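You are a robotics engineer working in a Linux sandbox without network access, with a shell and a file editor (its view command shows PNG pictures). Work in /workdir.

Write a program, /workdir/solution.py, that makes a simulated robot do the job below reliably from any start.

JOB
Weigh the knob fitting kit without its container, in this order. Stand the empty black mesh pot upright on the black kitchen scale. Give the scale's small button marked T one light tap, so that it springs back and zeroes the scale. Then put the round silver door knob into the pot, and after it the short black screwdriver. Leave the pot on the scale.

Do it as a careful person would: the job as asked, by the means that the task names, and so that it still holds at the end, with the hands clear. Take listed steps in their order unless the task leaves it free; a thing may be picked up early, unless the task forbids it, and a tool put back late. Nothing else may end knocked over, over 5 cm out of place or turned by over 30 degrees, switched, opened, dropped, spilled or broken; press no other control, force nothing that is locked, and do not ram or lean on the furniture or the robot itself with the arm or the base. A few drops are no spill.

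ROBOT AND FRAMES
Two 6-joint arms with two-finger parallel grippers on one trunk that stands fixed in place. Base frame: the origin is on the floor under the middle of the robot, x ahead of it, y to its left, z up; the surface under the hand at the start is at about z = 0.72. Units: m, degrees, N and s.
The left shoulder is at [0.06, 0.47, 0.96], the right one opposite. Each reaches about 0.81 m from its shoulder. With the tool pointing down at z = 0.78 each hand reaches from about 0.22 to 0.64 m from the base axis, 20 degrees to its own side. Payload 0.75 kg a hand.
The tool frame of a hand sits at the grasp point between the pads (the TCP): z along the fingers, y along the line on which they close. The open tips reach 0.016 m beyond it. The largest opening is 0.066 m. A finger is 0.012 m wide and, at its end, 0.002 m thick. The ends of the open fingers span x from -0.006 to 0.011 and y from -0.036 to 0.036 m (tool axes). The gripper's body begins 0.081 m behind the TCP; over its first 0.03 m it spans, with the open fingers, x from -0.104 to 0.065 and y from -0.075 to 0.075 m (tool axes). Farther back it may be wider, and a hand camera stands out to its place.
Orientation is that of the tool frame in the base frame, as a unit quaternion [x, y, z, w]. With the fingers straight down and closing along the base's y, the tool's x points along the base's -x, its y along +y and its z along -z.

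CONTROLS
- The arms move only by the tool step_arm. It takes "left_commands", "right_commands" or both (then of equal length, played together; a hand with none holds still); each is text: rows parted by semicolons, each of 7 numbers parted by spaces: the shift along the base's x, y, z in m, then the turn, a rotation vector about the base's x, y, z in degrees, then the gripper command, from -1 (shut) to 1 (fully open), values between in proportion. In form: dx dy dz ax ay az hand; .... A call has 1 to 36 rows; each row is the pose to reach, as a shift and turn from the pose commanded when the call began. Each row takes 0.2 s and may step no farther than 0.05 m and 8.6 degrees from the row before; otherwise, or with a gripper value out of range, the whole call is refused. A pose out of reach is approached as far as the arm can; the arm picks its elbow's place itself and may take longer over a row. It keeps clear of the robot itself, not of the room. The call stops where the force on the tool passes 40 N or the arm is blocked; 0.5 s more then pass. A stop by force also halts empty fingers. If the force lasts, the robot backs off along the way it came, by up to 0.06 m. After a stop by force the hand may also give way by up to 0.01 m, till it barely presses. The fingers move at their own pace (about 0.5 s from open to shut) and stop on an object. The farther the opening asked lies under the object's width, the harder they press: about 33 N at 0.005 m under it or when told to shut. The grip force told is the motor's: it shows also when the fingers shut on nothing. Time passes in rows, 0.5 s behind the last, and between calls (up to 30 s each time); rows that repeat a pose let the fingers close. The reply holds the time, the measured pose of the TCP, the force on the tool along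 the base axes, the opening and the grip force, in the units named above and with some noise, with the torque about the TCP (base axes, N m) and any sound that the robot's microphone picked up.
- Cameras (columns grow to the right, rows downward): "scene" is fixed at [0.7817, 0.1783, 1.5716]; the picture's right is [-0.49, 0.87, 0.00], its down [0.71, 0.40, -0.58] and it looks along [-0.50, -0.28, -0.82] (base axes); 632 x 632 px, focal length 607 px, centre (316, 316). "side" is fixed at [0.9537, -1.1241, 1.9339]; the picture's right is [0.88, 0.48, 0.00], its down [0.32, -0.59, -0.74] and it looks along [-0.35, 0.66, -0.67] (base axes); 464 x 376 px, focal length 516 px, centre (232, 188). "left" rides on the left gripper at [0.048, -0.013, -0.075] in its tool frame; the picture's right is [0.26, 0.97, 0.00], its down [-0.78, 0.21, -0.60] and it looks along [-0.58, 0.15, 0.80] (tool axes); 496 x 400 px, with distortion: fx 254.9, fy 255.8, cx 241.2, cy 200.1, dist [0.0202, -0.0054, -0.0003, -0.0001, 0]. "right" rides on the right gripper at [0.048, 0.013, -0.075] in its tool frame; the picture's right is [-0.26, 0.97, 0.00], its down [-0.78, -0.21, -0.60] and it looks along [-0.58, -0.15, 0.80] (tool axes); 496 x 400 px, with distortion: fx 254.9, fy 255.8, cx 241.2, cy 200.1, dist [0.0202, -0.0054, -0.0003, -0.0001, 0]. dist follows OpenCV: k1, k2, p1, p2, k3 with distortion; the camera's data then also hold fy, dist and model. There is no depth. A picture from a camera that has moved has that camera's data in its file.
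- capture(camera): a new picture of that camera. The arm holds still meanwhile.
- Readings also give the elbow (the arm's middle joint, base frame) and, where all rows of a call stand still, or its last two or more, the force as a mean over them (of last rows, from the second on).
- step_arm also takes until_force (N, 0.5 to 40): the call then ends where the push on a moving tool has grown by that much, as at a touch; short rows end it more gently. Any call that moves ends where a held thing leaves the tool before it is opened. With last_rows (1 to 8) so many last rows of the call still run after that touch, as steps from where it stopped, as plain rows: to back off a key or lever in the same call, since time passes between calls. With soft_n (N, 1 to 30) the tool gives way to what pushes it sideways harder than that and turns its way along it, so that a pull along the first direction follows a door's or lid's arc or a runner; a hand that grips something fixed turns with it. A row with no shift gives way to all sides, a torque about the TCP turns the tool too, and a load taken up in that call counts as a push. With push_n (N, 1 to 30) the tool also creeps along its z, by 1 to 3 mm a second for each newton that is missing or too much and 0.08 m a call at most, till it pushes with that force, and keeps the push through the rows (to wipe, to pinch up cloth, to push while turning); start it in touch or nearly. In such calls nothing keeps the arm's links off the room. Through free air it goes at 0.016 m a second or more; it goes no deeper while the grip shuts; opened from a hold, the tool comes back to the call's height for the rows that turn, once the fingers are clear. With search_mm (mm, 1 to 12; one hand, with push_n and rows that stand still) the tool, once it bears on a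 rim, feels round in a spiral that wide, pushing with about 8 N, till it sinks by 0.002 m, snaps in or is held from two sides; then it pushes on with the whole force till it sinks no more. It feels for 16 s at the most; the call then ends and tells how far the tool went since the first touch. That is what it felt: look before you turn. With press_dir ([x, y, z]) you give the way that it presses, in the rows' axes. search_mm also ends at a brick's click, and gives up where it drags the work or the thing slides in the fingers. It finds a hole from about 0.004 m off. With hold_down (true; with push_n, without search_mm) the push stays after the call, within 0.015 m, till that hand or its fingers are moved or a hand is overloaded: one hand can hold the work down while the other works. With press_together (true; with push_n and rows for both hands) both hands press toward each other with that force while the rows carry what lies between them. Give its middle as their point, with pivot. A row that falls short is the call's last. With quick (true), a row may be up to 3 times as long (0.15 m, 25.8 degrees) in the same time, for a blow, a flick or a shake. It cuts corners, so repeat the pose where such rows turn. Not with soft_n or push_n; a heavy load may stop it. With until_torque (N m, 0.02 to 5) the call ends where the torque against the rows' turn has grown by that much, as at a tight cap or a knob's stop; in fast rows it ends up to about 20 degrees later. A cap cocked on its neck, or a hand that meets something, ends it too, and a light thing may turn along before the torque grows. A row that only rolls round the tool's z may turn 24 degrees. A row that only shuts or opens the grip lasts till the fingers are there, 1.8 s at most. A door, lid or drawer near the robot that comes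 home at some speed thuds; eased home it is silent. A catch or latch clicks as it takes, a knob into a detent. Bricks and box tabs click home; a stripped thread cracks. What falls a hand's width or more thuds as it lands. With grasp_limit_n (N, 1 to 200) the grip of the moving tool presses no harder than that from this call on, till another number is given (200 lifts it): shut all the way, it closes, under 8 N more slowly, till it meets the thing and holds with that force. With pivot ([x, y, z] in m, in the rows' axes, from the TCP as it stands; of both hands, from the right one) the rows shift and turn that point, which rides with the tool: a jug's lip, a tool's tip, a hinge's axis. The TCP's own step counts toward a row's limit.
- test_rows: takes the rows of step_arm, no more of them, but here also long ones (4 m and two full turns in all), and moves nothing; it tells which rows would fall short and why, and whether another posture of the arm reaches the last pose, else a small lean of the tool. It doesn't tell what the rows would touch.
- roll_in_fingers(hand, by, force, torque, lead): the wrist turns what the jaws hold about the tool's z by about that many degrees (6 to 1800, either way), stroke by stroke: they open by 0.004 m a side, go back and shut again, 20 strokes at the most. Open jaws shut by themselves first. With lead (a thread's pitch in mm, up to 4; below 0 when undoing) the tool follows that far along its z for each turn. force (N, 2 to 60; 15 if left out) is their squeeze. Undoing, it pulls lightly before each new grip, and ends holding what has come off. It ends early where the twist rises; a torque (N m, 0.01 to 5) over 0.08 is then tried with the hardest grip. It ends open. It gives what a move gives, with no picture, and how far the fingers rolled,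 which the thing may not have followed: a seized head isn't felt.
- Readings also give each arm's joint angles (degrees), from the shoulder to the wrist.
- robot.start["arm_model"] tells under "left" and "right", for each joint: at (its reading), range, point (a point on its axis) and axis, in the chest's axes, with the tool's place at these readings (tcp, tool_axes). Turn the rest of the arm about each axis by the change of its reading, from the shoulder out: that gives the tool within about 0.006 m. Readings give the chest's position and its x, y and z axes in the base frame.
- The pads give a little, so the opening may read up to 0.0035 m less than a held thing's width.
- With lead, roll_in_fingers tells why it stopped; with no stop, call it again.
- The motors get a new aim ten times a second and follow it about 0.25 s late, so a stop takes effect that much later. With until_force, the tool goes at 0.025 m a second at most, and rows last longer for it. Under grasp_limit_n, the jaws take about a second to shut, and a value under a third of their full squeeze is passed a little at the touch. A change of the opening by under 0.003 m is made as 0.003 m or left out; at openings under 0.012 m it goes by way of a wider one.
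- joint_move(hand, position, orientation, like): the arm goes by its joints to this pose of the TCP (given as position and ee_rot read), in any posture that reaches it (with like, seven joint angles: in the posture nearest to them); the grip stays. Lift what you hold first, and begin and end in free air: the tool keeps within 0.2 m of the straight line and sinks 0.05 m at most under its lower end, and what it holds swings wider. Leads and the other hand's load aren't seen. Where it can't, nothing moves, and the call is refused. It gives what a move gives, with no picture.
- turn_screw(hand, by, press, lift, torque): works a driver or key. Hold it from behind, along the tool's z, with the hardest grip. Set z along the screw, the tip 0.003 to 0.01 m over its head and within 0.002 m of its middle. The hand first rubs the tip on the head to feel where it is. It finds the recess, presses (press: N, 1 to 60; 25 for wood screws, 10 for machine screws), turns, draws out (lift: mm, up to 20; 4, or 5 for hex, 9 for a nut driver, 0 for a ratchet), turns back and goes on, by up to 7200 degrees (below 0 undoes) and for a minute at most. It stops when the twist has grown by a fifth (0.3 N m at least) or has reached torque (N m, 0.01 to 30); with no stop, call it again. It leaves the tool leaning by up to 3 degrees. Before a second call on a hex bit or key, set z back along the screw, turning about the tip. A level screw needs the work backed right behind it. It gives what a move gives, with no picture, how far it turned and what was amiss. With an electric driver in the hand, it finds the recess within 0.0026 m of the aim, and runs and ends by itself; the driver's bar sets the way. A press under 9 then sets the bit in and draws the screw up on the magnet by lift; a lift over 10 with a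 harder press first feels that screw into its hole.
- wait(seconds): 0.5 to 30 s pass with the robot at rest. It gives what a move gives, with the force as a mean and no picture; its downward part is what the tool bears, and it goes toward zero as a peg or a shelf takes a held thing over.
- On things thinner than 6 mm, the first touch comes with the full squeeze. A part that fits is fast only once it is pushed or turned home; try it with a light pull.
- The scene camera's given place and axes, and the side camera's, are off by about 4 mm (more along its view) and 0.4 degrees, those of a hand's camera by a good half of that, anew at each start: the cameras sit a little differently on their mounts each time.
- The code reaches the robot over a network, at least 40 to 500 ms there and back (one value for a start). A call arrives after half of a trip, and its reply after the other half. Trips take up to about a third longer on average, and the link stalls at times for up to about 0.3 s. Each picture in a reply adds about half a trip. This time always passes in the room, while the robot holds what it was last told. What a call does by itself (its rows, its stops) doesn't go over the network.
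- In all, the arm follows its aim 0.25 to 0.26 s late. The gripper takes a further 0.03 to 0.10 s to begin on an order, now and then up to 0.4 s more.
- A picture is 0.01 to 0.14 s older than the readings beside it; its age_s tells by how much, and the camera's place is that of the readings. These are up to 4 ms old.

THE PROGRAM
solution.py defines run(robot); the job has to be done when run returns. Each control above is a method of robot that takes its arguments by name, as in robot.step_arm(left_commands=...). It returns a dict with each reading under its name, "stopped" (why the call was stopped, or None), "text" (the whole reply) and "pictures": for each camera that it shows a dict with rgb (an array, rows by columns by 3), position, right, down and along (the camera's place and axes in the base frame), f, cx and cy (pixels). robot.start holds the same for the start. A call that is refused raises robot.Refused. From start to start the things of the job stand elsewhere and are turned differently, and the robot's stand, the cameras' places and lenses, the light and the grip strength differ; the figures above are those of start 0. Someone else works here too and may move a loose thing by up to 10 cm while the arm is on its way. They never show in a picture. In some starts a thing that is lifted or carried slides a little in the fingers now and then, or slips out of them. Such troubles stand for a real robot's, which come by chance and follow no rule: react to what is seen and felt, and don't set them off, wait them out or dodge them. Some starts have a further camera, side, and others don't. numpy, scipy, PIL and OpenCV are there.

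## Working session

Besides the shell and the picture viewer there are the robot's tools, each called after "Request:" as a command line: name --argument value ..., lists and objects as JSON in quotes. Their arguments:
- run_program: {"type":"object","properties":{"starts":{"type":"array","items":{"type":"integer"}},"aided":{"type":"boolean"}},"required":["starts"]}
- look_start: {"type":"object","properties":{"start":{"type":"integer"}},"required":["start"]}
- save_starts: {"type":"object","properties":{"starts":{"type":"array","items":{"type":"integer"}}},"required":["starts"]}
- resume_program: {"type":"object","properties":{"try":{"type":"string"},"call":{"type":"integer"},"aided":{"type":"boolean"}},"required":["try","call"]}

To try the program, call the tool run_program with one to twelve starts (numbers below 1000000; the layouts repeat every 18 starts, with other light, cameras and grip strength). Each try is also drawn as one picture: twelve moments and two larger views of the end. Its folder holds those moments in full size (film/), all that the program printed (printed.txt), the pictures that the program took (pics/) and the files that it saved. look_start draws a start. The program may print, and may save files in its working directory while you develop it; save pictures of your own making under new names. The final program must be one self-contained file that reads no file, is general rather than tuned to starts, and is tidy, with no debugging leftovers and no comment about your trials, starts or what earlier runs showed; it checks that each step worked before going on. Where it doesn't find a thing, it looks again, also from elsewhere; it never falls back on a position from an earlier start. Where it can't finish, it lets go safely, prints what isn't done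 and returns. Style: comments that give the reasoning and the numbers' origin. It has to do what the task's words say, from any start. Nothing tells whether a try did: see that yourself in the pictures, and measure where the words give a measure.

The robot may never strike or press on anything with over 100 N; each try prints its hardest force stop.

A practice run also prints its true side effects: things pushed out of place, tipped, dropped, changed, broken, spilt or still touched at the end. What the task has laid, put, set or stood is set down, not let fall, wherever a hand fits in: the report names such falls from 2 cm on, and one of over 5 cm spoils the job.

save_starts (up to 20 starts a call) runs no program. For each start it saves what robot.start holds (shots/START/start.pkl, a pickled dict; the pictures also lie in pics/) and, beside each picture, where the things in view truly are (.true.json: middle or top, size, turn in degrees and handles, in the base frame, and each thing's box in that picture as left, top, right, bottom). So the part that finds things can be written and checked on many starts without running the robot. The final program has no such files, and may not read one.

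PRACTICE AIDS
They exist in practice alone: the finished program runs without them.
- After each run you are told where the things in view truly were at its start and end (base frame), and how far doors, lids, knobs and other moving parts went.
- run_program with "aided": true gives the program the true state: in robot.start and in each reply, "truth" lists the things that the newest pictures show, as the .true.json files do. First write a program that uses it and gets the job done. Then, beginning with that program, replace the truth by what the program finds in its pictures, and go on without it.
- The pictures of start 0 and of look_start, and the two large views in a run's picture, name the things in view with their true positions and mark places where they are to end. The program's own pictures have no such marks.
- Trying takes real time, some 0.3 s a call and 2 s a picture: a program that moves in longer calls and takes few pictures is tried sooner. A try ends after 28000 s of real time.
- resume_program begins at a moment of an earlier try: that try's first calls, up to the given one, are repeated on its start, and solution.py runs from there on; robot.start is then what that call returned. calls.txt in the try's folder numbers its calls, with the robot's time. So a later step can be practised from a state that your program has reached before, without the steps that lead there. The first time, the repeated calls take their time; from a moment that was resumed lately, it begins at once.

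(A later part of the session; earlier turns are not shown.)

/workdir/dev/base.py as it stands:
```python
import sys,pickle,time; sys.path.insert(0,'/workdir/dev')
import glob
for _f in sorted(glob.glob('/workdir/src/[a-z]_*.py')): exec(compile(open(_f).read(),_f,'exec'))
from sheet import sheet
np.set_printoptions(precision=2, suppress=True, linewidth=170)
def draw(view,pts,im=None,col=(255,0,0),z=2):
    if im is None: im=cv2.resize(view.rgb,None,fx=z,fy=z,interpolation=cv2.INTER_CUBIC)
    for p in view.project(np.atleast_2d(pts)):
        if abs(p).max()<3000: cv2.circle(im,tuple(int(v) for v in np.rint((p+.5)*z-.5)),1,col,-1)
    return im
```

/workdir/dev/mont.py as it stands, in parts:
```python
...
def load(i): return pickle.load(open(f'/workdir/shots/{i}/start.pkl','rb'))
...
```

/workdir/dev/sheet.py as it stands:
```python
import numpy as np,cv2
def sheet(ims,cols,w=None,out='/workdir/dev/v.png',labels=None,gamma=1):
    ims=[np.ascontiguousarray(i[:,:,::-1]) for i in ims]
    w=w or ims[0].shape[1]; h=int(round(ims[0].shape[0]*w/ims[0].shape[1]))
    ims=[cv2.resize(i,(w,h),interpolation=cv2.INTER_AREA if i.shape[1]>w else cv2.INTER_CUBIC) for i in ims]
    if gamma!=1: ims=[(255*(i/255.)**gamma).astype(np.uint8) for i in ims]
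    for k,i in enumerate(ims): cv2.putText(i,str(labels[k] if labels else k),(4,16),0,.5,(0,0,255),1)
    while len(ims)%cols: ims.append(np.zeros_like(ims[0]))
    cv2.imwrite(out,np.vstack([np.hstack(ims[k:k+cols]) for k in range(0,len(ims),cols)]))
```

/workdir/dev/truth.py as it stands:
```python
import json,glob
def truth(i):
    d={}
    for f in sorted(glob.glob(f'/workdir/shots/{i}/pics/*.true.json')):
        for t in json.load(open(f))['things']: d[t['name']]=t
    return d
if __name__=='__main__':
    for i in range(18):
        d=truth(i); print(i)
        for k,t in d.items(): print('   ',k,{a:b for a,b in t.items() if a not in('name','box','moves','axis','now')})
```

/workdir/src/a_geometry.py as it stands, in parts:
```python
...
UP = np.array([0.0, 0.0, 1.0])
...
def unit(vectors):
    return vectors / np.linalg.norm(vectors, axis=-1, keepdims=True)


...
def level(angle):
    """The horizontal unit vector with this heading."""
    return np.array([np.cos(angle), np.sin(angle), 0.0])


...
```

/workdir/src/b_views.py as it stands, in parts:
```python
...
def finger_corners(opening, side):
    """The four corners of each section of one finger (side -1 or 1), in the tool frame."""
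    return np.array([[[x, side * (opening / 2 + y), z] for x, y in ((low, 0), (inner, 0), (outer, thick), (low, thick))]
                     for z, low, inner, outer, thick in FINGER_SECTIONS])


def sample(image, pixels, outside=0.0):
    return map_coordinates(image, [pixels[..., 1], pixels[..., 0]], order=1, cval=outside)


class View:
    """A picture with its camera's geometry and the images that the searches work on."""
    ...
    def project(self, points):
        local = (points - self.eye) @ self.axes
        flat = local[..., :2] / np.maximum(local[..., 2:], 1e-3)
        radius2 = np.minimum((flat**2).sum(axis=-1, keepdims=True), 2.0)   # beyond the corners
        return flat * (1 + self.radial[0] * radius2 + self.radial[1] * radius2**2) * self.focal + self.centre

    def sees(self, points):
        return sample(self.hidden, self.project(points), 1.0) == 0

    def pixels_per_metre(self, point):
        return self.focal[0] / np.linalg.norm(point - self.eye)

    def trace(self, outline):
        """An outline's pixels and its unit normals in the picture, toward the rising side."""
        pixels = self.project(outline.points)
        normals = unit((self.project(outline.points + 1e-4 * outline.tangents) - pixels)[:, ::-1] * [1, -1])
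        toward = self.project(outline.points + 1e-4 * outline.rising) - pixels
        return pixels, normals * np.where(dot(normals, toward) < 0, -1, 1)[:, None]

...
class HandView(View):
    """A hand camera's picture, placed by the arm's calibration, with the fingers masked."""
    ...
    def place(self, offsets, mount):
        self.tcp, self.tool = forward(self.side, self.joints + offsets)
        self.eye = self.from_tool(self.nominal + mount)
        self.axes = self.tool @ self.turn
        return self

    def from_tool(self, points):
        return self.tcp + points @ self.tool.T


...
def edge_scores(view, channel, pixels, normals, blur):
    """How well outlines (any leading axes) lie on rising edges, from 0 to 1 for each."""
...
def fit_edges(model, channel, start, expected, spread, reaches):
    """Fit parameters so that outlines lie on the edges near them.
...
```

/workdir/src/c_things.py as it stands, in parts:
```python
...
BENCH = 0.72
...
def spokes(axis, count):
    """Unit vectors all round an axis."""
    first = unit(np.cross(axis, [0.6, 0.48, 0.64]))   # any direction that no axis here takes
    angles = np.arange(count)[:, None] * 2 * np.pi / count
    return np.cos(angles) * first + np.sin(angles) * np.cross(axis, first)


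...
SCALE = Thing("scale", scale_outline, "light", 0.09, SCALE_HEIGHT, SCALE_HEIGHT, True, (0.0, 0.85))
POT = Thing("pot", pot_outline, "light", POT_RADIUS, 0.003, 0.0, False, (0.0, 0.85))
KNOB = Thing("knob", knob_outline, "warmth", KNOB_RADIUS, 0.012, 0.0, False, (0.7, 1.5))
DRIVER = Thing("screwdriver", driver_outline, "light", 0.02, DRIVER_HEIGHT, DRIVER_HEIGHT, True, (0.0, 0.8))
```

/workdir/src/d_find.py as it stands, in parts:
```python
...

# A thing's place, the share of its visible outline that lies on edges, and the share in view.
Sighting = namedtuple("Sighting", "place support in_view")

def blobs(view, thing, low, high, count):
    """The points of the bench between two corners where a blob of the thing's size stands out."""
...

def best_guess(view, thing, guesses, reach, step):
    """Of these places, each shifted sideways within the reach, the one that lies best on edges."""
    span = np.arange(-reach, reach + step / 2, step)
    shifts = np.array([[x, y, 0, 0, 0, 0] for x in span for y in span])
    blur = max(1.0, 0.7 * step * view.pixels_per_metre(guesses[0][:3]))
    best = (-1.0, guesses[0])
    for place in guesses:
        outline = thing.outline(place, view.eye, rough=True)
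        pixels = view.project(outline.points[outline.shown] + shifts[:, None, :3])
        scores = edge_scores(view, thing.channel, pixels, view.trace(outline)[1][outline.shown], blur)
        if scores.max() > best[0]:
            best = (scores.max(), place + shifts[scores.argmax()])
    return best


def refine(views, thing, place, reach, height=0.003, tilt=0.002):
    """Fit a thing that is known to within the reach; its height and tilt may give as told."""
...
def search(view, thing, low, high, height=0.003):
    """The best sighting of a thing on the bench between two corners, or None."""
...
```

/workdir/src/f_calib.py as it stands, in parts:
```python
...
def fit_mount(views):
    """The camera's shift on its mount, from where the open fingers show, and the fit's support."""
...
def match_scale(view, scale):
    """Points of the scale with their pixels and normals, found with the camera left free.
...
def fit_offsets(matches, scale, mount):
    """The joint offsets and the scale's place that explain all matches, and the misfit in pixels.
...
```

View /workdir/dev/v.png

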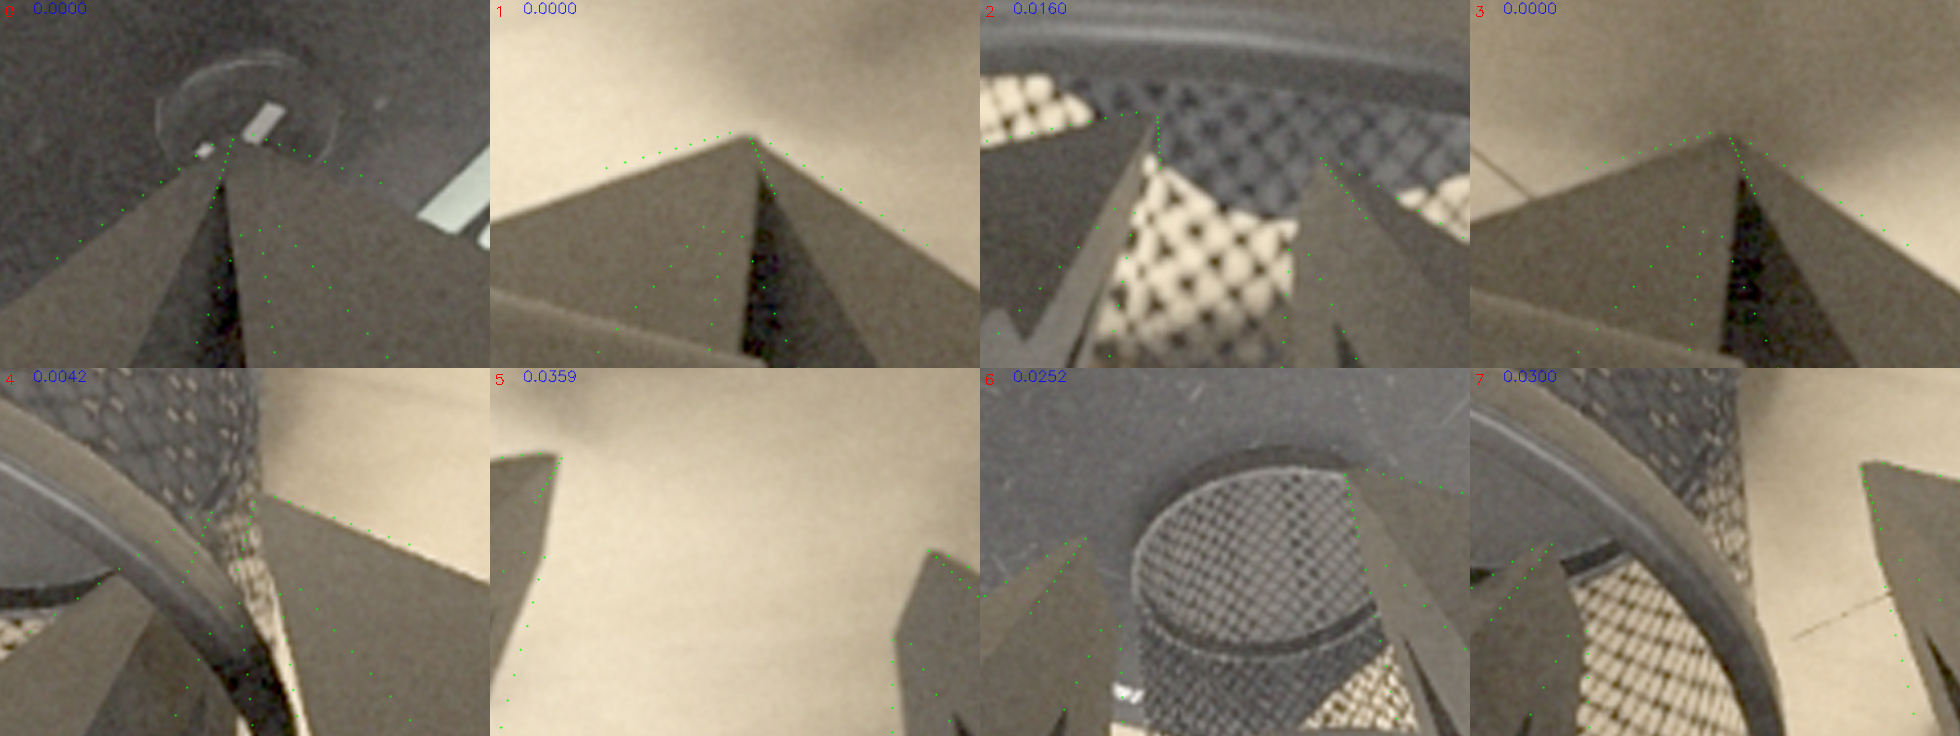

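```bash
cd /workdir && cat > dev/a13.py <<'E'
exec(open('/workdir/dev/base.py').read())
NAMES={'pot':'pen pot','knob':'spare door knob','screwdriver':'stubby screwdriver','scale':'kitchen scale'}
for st in(1,8,14):
  L=pickle.load(open(f'runs/008_start{st}/log.pkl','rb'))
  for side in('left','right'):
    E=[e for e in L if e['cam']==side]; T={t['name']:t for e in L for t in e['truth']}; scale=np.r_[T['kitchen scale']['centre'][:2],.738,1,0,0]
    mk=lambda e,o=np.zeros(6),m=np.zeros(3):HandView(e['pic'],side,e['w'],o,m)
    m,_=fit_mount([mk(e) for e in E[:3]]); M=[match_scale(mk(e,m=m),scale) for e in E if e['tag']=='scale']
    for n in(2,9):
        off,sc,err=fit_offsets([k for k in M[:n] if k],scale,m); o=''
        for e in E:
            if e['tag']=='btn':
                v=mk(e,off,m); s=refine([v],SCALE,sc,.006,.004); o+=' close %s %.2f %.2f'%((s.place-sc)[:3]*1e3,s.support,s.in_view)
            if e['tag']=='press':
                now=[t for t in e['truth'] if 'tare' in t['name']][0]['now']; v=mk(e,off,m); low=v.from_tool(finger_corners(0,1)[0])[:,2].min()
                if .0003<now: o+=' | touch %.1f now %.1f'%((low+now-.741)*1e3,now*1e3)
        print(st,side,n,np.degrees(off).round(1),'%.2f'%err,o)
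        if n==2:
            o=''
            for e in E:
                th={'pot':POT,'knob':KNOB,'sd':DRIVER}.get(e['tag'])
                if th:
                    t=[t for t in e['truth'] if t['name']==NAMES[th.name]][0]; c=np.array(t['centre']); v=mk(e,off,m); s=search(v,th,c[:2]-.1,c[:2]+.1)
                    if th is DRIVER: c-=.022*level(np.radians(t['yaw']))
                    o+=' %s None'%th.name[0] if s is None else ' %s(%d %d %d s%.1f%s)'%(th.name[0],*np.rint((s.place[:3]-[*c[:2],BENCH+th.height]-(sc-scale)[:3])*1e3),s.support,' y%d'%((np.degrees(np.arctan2(s.place[4],s.place[3]))-t['yaw']+180)%360-180) if th.lies else '')
            print('      ',o)
E
cat > dev/a14.py <<'E'
exec(open('/workdir/dev/base.py').read())
from truth import truth; from mont import load
NAMES={'pot':'pen pot','knob':'spare door knob','screwdriver':'stubby screwdriver','scale':'kitchen scale'}
for st in map(int,sys.argv[1:]):
    S=load(st); T=truth(st); o=''; t0=time.time()
    for cam in('scene','side'):
        if cam not in S['pictures']: continue
        v=View(S['pictures'][cam]); o+=' |'
        for th in(SCALE,POT,KNOB,DRIVER):
            t=T[NAMES[th.name]]; c=np.array(t['centre']); yaw=t['yaw']+(90 if th is SCALE else 0)
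            if th is DRIVER: c-=.022*level(np.radians(yaw))
            s=search(v,th,(.22,-.6),(.72,.6))
            if s is None: o+=' %s None'%th.name[:3]; continue
            d=np.linalg.norm(s.place[:2]-c[:2])*1e3; y=(np.degrees(np.arctan2(s.place[4],s.place[3]))-yaw+180)%360-180 if th.lies else 0
            o+=' %s%s %d%s s%.2f'%('!!' if d>18 or abs(y)>15 else '',th.name[:3],d,'/%d'%y if th.lies else '',s.support)
    print(st,o,'t%.1f'%(time.time()-t0))
E
python3 dev/a13.py > /tmp/o1 & python3 dev/a14.py $(seq 0 17); wait; cat /tmp/o1
```

```text
0  | sca 3/0 s1.00 pot 3 s0.94 kno 2 s0.97 scr 3/0 s0.85 | sca 13/0 s1.00 pot 10 s0.88 kno 9 s0.69 scr 14/1 s0.97 t4.8
1  | sca 9/0 s1.00 pot 10 s0.98 kno 8 s0.92 scr 5/-1 s0.90 | sca 6/0 s0.89 pot 6 s0.99 kno 8 s0.62 scr 1/-8 s0.80 t5.9
2  | sca 3/0 s0.93 pot 3 s0.99 kno 3 s0.96 scr 3/6 s0.77 | sca 6/0 s1.00 pot 8 s0.97 kno 5 s1.00 !!scr 5/173 s0.70 t5.4
3  | sca 13/0 s1.00 pot 10 s0.95 kno 13 s1.00 !!scr 401/-130 s0.53 | sca 9/0 s1.00 pot 12 s0.99 !!kno 378 s0.59 scr 7/-5 s0.79 t5.6
4  | sca 6/0 s1.00 pot 5 s0.96 kno 7 s0.97 scr 8/0 s0.83 | sca 3/0 s1.00 !!pot 233 s0.18 !!kno 335 s0.55 scr 2/7 s1.00 t5.3
5  | sca 4/0 s1.00 pot 7 s0.99 kno 3 s1.00 scr 2/-2 s0.95 | sca 3/0 s1.00 pot 1 s0.91 kno 2 s0.92 scr 3/-7 s1.00 t5.5
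6  | sca 7/0 s1.00 pot 5 s0.99 kno 5 s1.00 scr 9/-5 s0.82 | sca 8/0 s1.00 pot 6 s0.91 kno 9 s0.88 scr 8/-5 s0.95 t5.4
7  | sca 7/0 s0.96 pot 9 s0.99 kno 9 s0.90 !!scr 396/-57 s0.65 | sca 3/0 s1.00 pot 7 s0.99 kno 4 s0.95 scr 3/-5 s0.98 t5.4
8  | sca 8/0 s1.00 pot 7 s1.00 kno 8 s1.00 scr 7/-5 s0.81 | sca 6/0 s1.00 pot 6 s0.96 kno 6 s0.85 scr 10/4 s0.61 t5.4
9  | sca 13/0 s1.00 pot 12 s1.00 kno 11 s1.00 scr 13/3 s0.81 | !!sca 37/179 s0.58 pot 2 s0.86 !!kno 419 s0.62 scr 7/6 s0.98 t4.8
10  | sca 8/0 s0.98 pot 9 s1.00 !!kno 154 s0.46 scr 6/-5 s0.90 | sca 6/0 s1.00 pot 4 s0.96 !!kno 384 s0.61 !!scr 367/-138 s0.83 t5.0
11  | sca 3/0 s0.94 pot 2 s1.00 kno None scr 2/4 s0.84 | sca 2/0 s1.00 pot 3 s0.91 kno 2 s1.00 scr 2/0 s1.00 t5.7
12  | sca 5/0 s0.98 pot 5 s0.97 kno 7 s0.96 !!scr 302/153 s0.58 | sca 5/0 s1.00 pot 4 s0.94 !!kno 465 s0.50 scr 5/-6 s0.98 t5.9
13  | sca 5/0 s1.00 pot 1 s0.94 kno 6 s0.95 scr 9/1 s0.77 | sca 10/0 s1.00 pot 11 s0.99 kno 7 s1.00 scr 7/-3 s1.00 t5.6
14  | sca 2/0 s1.00 pot 2 s0.91 kno 2 s0.98 scr 2/-7 s0.89 | sca 5/0 s0.92 pot 3 s0.99 kno 1 s1.00 scr 5/0 s0.86 t4.6
15  | sca 3/0 s1.00 pot 2 s0.99 kno 4 s1.00 scr 4/-3 s0.79 | sca 3/0 s1.00 pot 3 s0.93 kno 1 s0.81 !!scr 5/-174 s0.57 t5.0
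16  | sca 8/0 s0.93 pot 8 s0.92 kno 8 s0.92 scr 7/0 s0.81 | sca 3/0 s1.00 pot 4 s0.99 kno 4 s0.98 scr 2/-3 s1.00 t5.7
17  | sca 7/0 s1.00 pot 6 s0.90 !!kno 293 s0.54 scr 7/0 s0.91 | sca 2/0 s1.00 pot 5 s1.00 kno 5 s0.98 scr 3/6 s0.94 t5.3
1 left 2 [-0.5  0.3 -0.2  3.4  2.2 -1.8] 0.28  close [0.1  0.57 0.02] 1.00 0.50 close [-0.23  1.11  0.59] 0.81 0.24 | touch -1.6 now 1.2
        k(-2 -1 -1 s0.9) k(-2 0 0 s1.0) k(-1 -1 -1 s0.9) k(0 0 0 s0.8) s(1 2 -2 s0.9 y1) s(2 2 0 s0.8 y0) s(1 2 0 s0.6 y6) s(2 2 0 s0.8 y0) s(2 3 -1 s0.7 y0)
1 left 9 [-0.8  0.1 -0.1  3.2  2.4 -2.4] 0.57  close [-0.43  0.85 -0.72] 0.97 0.50 close [-0.54  0.9   0.23] 0.90 0.24 | touch -0.7 now 1.2
1 right 2 [-0.4 -0.2  0.5  0.6 -1.  -0.4] 0.40  close [-0.47  0.67  0.84] 1.00 0.75 close [-0.66  1.63  0.24] 1.00 0.25 | touch -0.1 now 0.4 | touch -0.0 now 1.0
        p(77 112 0 s0.2) p(0 -1 0 s0.7) p(77 112 0 s0.2) p(0 1 -1 s0.6) p None
1 right 9 [-0.  -0.3  0.3  0.5 -0.2  0.3] 0.62  close [0.38 1.83 0.02] 1.00 0.75 close [-0.11  2.99  0.84] 1.00 0.25 | touch 1.3 now 0.4 | touch 1.4 now 1.0
8 left 2 [-0.3  0.3 -0.3  0.8 -1.  -0.2] 0.28  close [-1.26  0.33  0.31] 1.00 0.45 close [-1.56  1.06 -0.63] 0.68 0.29 | touch -1.9 now 0.7 | touch -2.2 now 2.0
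        k(1 0 -1 s1.0) k(0 0 -1 s1.0) k(1 -1 0 s1.0) k(0 0 0 s0.8) s(0 3 -1 s0.8 y0) s(-1 3 -1 s0.7 y-1) s(-1 3 -2 s0.7 y-1) s(5 -14 1 s0.6 y-178) s(0 2 -1 s0.7 y-1) s(0 2 -2 s0.8 y-1)
8 left 9 [-0.2  0.1  0.   0.8 -1.  -0. ] 0.41  close [-0.39  0.22  0.98] 1.00 0.45 close [-0.43  0.53  0.05] 0.70 0.28 | touch -1.1 now 0.7 | touch -1.4 now 2.0
8 right 2 [-0.3 -0.3  0.3  1.2  1.4  0.8] 0.32  close [-0.81 -0.45  0.79] 1.00 0.72 close [-0.25  1.13 -0.41] 1.00 0.29 | touch -0.4 now 0.8 | touch -0.4 now 1.8
        p(0 2 0 s0.9) p(-1 1 1 s0.8) p None p(0 2 0 s0.8) p(-1 2 1 s0.9)
8 right 9 [-0.6 -0.2  0.1  1.1  1.6  0.4] 0.57  close [-0.76 -0.99  0.86] 1.00 0.72 close [-0.11  0.88 -0.66] 1.00 0.29 | touch -0.4 now 0.8 | touch -0.4 now 1.8
14 left 2 [ 0.7 -0.1 -0.1 -2.9 -0.5  2.9] 0.27  close [-1.36 -0.03 -0.09] 1.00 0.45 close [-2.02  0.53  0.68] 0.85 0.20 | touch -1.0 now 0.6 | touch -1.2 now 2.0
        k(1 -1 -1 s0.9) k(1 0 0 s1.0) k(2 -2 -1 s1.0) k(2 -1 -1 s0.9) s(4 1 -1 s0.9 y1) s(4 2 0 s0.9 y0) s(5 1 0 s0.8 y0) s(5 1 0 s0.8 y0) s(2 -1 0 s0.8 y0)
14 left 9 [ 0.8 -0.3 -0.1 -2.9 -0.1  3. ] 0.52  close [-0.33  0.55  1.  ] 1.00 0.45 close [-0.75  0.62  1.81] 0.85 0.20 | touch 0.4 now 0.6 | touch 0.2 now 2.0
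14 right 2 [-0.5 -0.1  0.2  1.3  0.4 -1.9] 0.31  close [-0.29 -0.13 -0.09] 1.00 0.74 close [-0.17  0.66  0.02] 1.00 0.22 | touch -0.5 now 1.1
        p(0 0 1 s0.9) p(0 0 1 s0.8) p(114 96 0 s0.1) p(0 1 1 s0.9)
14 right 9 [-0.4 -0.5  0.6  1.4  0.3 -1.6] 0.49  close [-0.29 -1.24  0.63] 1.00 0.74 close [0.24 0.16 0.01] 1.00 0.23 | touch 0.6 now 1.1
```

```bash
cd /workdir
cat > dev/a15.py <<'E'
exec(open('/workdir/dev/base.py').read())
from truth import truth; from mont import load
NAMES={'pot':'pen pot','knob':'spare door knob','screwdriver':'stubby screwdriver','scale':'kitchen scale'}
ims=[];lab=[]
for st,cam,th in((3,'scene',DRIVER),(7,'scene',DRIVER),(12,'scene',DRIVER),(10,'scene',KNOB),(11,'scene',KNOB),(17,'scene',KNOB),(3,'side',KNOB),(9,'side',SCALE),(2,'side',DRIVER),(10,'side',DRIVER)):
    v=View(load(st)['pictures'][cam]); c=np.array(truth(st)[NAMES[th.name]]['centre']); b=blobs(v,th,(.22,-.6),(.72,.6),6)
    im=draw(v,b,z=3); ims.append(cv2.getRectSubPix(im,(380,380),tuple(map(float,v.project(c)*3)))); lab.append(f'{st} {th.name} {np.linalg.norm(b[:,:2]-c[:2],axis=1).min():.3f}')
sheet(ims,5,labels=lab)
E
python3 dev/a15.py
```

```text
(no output)
```

View /workdir/dev/v.png

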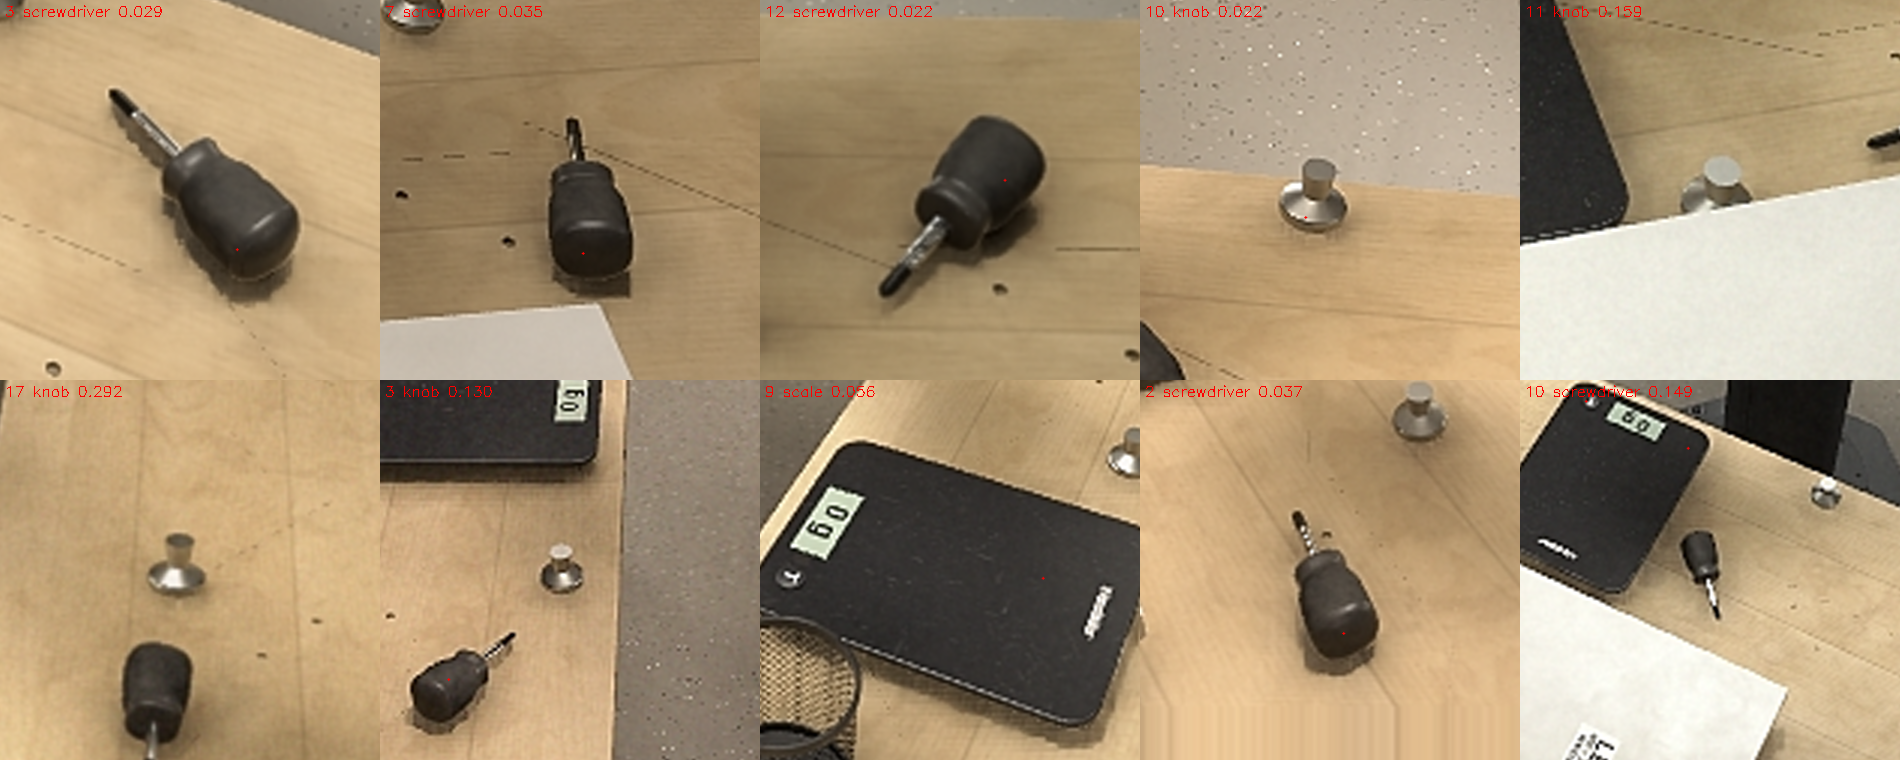

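```bash
cd /workdir && python3 - <<'E'
s=open('src/d_find.py').read()
a=s.index("def best_guess"); 
s=s[:a]+'''def best_shift(view, thing, place, reach, step):
    """The score and place where the outline lies best on edges, shifted sideways within the reach."""
    span = np.arange(-reach, reach + step / 2, step)
    shifts = np.stack(np.meshgrid(span, span, [0.0]), axis=-1).reshape(-1, 3)
    outline = thing.outline(place, view.eye, rough=True)
    pixels = view.project(outline.points[outline.shown] + shifts[:, None])
    scores = edge_scores(view, thing.channel, pixels, view.trace(outline)[1][outline.shown],
                         max(1.0, 0.6 * step * view.pixels_per_metre(place[:3])))
    return scores.max(), place + [*shifts[scores.argmax()], 0, 0, 0]


def refine(view, thing, place, reach, height=0.003, tilt=0.002):
    """Fit a thing that is known to within the reach; its height and tilt may give as told."""
    turn = max(tilt, 0.2) if thing.lies else tilt
    spread = np.array([0.02, 0.02, height, turn, turn, tilt])
    pixels = max(reach * view.pixels_per_metre(place[:3]), 3)
    values, _, in_view = fit_edges(lambda trial: [(view, thing.outline(trial, view.eye))],
                                   thing.channel, place, place, spread, np.geomspace(pixels, 2.5, 4))
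    place = np.concatenate([values[:3], unit(values[3:])])
    outline = thing.outline(place, view.eye)
    pixels, normals = view.trace(outline)
    # The shapes are known to about half a millimetre.
    blur = max(1.0, 0.0006 * view.pixels_per_metre(place[:3]))
    return Sighting(place, edge_scores(view, thing.channel, pixels[outline.shown], normals[outline.shown], blur), in_view)


def shade(view, thing, place):
    """The brightness of a thing's blob over that of the wood around it."""
    middle = np.array([*place[:2], BENCH + thing.blob_height])
    ring = thing.blob_radius * spokes(UP, 24)
    inside, outside = (sample(view.images["light"], view.project(points[view.sees(points)]))
                       for points in (middle + 0.55 * ring, middle + 1.8 * ring))
    return np.median(inside) / np.percentile(outside, 70) if len(inside) and len(outside) else np.nan


def search(view, thing, low, high):
    """Sightings of a thing on the bench between two corners, the best first."""
    step = min(thing.blob_radius / 6, 0.008)
    axes = map(level, np.radians(np.arange(0, 360, 10))) if thing.lies else [UP]
    seeds = blobs(view, thing, low, high, 8 if thing.lies else 30)
    guesses = [best_shift(view, thing, np.array([*seed[:2], BENCH + thing.height, *axis]), 7 * step, step)
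               for axis in axes for seed in seeds]
    tried, sightings = [], []
    for score, place in sorted(guesses, key=lambda guess: -guess[0]):
        if len(tried) == 5 or score < 0.15:
            break
        if (all(np.linalg.norm(place[:3] - other[:3]) > 4 * step or place[3:] @ other[3:] < 0.9 for other in tried)
                and thing.shade[0] < shade(view, thing, place) < thing.shade[1]):
            tried.append(place)
            sightings.append(refine(view, thing, place, 1.5 * step))
    return sorted(sightings, key=lambda sighting: -sighting.score)
'''
s=s.replace('''# A thing's place, the share of its visible outline that lies on edges, and the share in view.
Sighting = namedtuple("Sighting", "place support in_view")''','''# A thing's place, how well its outline lies on edges there (0 to 1), and the share of it in view.
Sighting = namedtuple("Sighting", "place score in_view")''')
open('src/d_find.py','w').write(s)
E
cat > dev/a14.py <<'E'
exec(open('/workdir/dev/base.py').read())
from truth import truth; from mont import load
NAMES={'pot':'pen pot','knob':'spare door knob','screwdriver':'stubby screwdriver','scale':'kitchen scale'}
for st in map(int,sys.argv[1:]):
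    S=load(st); T=truth(st); o=''; t0=time.time()
    for cam in('scene','side'):
        if cam not in S['pictures']: continue
        v=View(S['pictures'][cam]); o+=' |'
        for th in(SCALE,POT,KNOB,DRIVER):
            t=T[NAMES[th.name]]; c=np.array(t['centre']); yaw=t['yaw']+(90 if th is SCALE else 0)
            if th is DRIVER: c-=.022*level(np.radians(yaw))
            good=[0];bad=[0]
            for s in search(v,th,(.22,-.6),(.72,.6)):
                d=np.linalg.norm(s.place[:2]-c[:2])*1e3; y=(np.degrees(np.arctan2(s.place[4],s.place[3]))-yaw+180)%360-180 if th.lies else 0
                (good if d<20 and abs(y)<25 else bad).append(s.score)
            o+=' %s%s %.2f/%.2f'%('!!' if max(good)<=max(bad) else '  ',th.name[:3],max(good),max(bad))
    print(st,o,'t%.1f'%(time.time()-t0))
E
export OMP_NUM_THREADS=1; python3 dev/a14.py $(seq 9 17) > /tmp/o1 & python3 dev/a14.py $(seq 0 8); wait; cat /tmp/o1
```

```text
0  |   sca 1.00/0.49   pot 0.82/0.13   kno 0.70/0.40   scr 0.89/0.67 |   sca 0.98/0.66   pot 0.61/0.17   kno 0.56/0.56   scr 0.73/0.68 t5.7
1  |   sca 1.00/0.61   pot 0.98/0.12   kno 0.77/0.23   scr 0.78/0.61 |   sca 0.82/0.55   pot 0.84/0.17   kno 0.48/0.48   scr 0.80/0.63 t6.2
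2  |   sca 0.89/0.56   pot 0.98/0.15   kno 0.77/0.00   scr 0.73/0.61 |   sca 1.00/0.54   pot 0.88/0.21   kno 0.80/0.00   scr 0.83/0.71 t5.4
3  |   sca 0.99/0.61   pot 0.92/0.17   kno 0.90/0.27   scr 0.76/0.63 |   sca 1.00/0.61   pot 0.82/0.15   kno 0.76/0.45   scr 0.83/0.58 t6.1
4  |   sca 1.00/0.57   pot 0.89/0.13   kno 0.86/0.35   scr 0.82/0.53 |   sca 1.00/0.50   pot 0.54/0.14   kno 0.86/0.49   scr 0.92/0.61 t5.7
5  |   sca 1.00/0.53   pot 0.93/0.18   kno 0.76/0.40   scr 0.89/0.57 |   sca 0.93/0.53   pot 0.71/0.14   kno 0.70/0.43   scr 0.82/0.58 t6.1
6  |   sca 0.97/0.45   pot 0.97/0.00   kno 0.93/0.18   scr 0.75/0.53 |   sca 0.99/0.61   pot 0.65/0.30   kno 0.76/0.72 !!scr 0.80/0.83 t5.7
7  |   sca 0.88/0.55   pot 0.99/0.14   kno 0.70/0.45   scr 0.74/0.54 |   sca 0.99/0.54   pot 0.89/0.21   kno 0.74/0.27   scr 0.81/0.57 t6.1
8  |   sca 1.00/0.62   pot 0.93/0.12   kno 0.91/0.15   scr 0.79/0.68 |   sca 0.96/0.59   pot 0.87/0.16   kno 0.67/0.55   scr 0.83/0.63 t5.8
9  |   sca 1.00/0.48   pot 0.97/0.14   kno 0.90/0.17   scr 0.74/0.60 |   sca 1.00/0.48   pot 0.75/0.14   kno 0.73/0.54   scr 0.95/0.70 t6.3
10  |   sca 0.89/0.54   pot 0.99/0.14   kno 0.59/0.00   scr 0.79/0.56 |   sca 0.99/0.61   pot 0.63/0.21 !!kno 0.61/0.67   scr 0.84/0.70 t5.7
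11  |   sca 0.86/0.55   pot 0.99/0.13 !!kno 0.00/0.00   scr 0.73/0.49 |   sca 1.00/0.54   pot 0.69/0.20   kno 0.81/0.00   scr 0.93/0.63 t5.3
12  |   sca 0.90/0.46   pot 0.95/0.11   kno 0.90/0.18   scr 0.72/0.48 |   sca 0.97/0.56   pot 0.90/0.20   kno 0.70/0.59   scr 0.89/0.65 t6.4
13  |   sca 1.00/0.56   pot 0.87/0.00   kno 0.89/0.21 !!scr 0.64/0.66 |   sca 0.99/0.64   pot 0.89/0.15   kno 0.87/0.39   scr 0.92/0.63 t6.1
14  |   sca 1.00/0.54   pot 0.80/0.00   kno 0.83/0.19   scr 0.84/0.63 |   sca 0.90/0.46   pot 0.73/0.19   kno 0.89/0.42   scr 0.89/0.58 t5.3
15  |   sca 1.00/0.37   pot 0.93/0.20   kno 0.83/0.21   scr 0.77/0.65 |   sca 0.92/0.54   pot 0.72/0.17   kno 0.59/0.46   scr 0.80/0.66 t5.9
16  |   sca 0.86/0.52   pot 0.85/0.21   kno 0.78/0.40   scr 0.84/0.65 |   sca 0.98/0.62   pot 0.70/0.19   kno 0.85/0.29   scr 0.94/0.62 t6.3
17  |   sca 1.00/0.55   pot 0.84/0.09   kno 0.57/0.49   scr 0.81/0.60 |   sca 0.98/0.59   pot 0.87/0.17   kno 0.82/0.29   scr 0.94/0.60 t5.7
```

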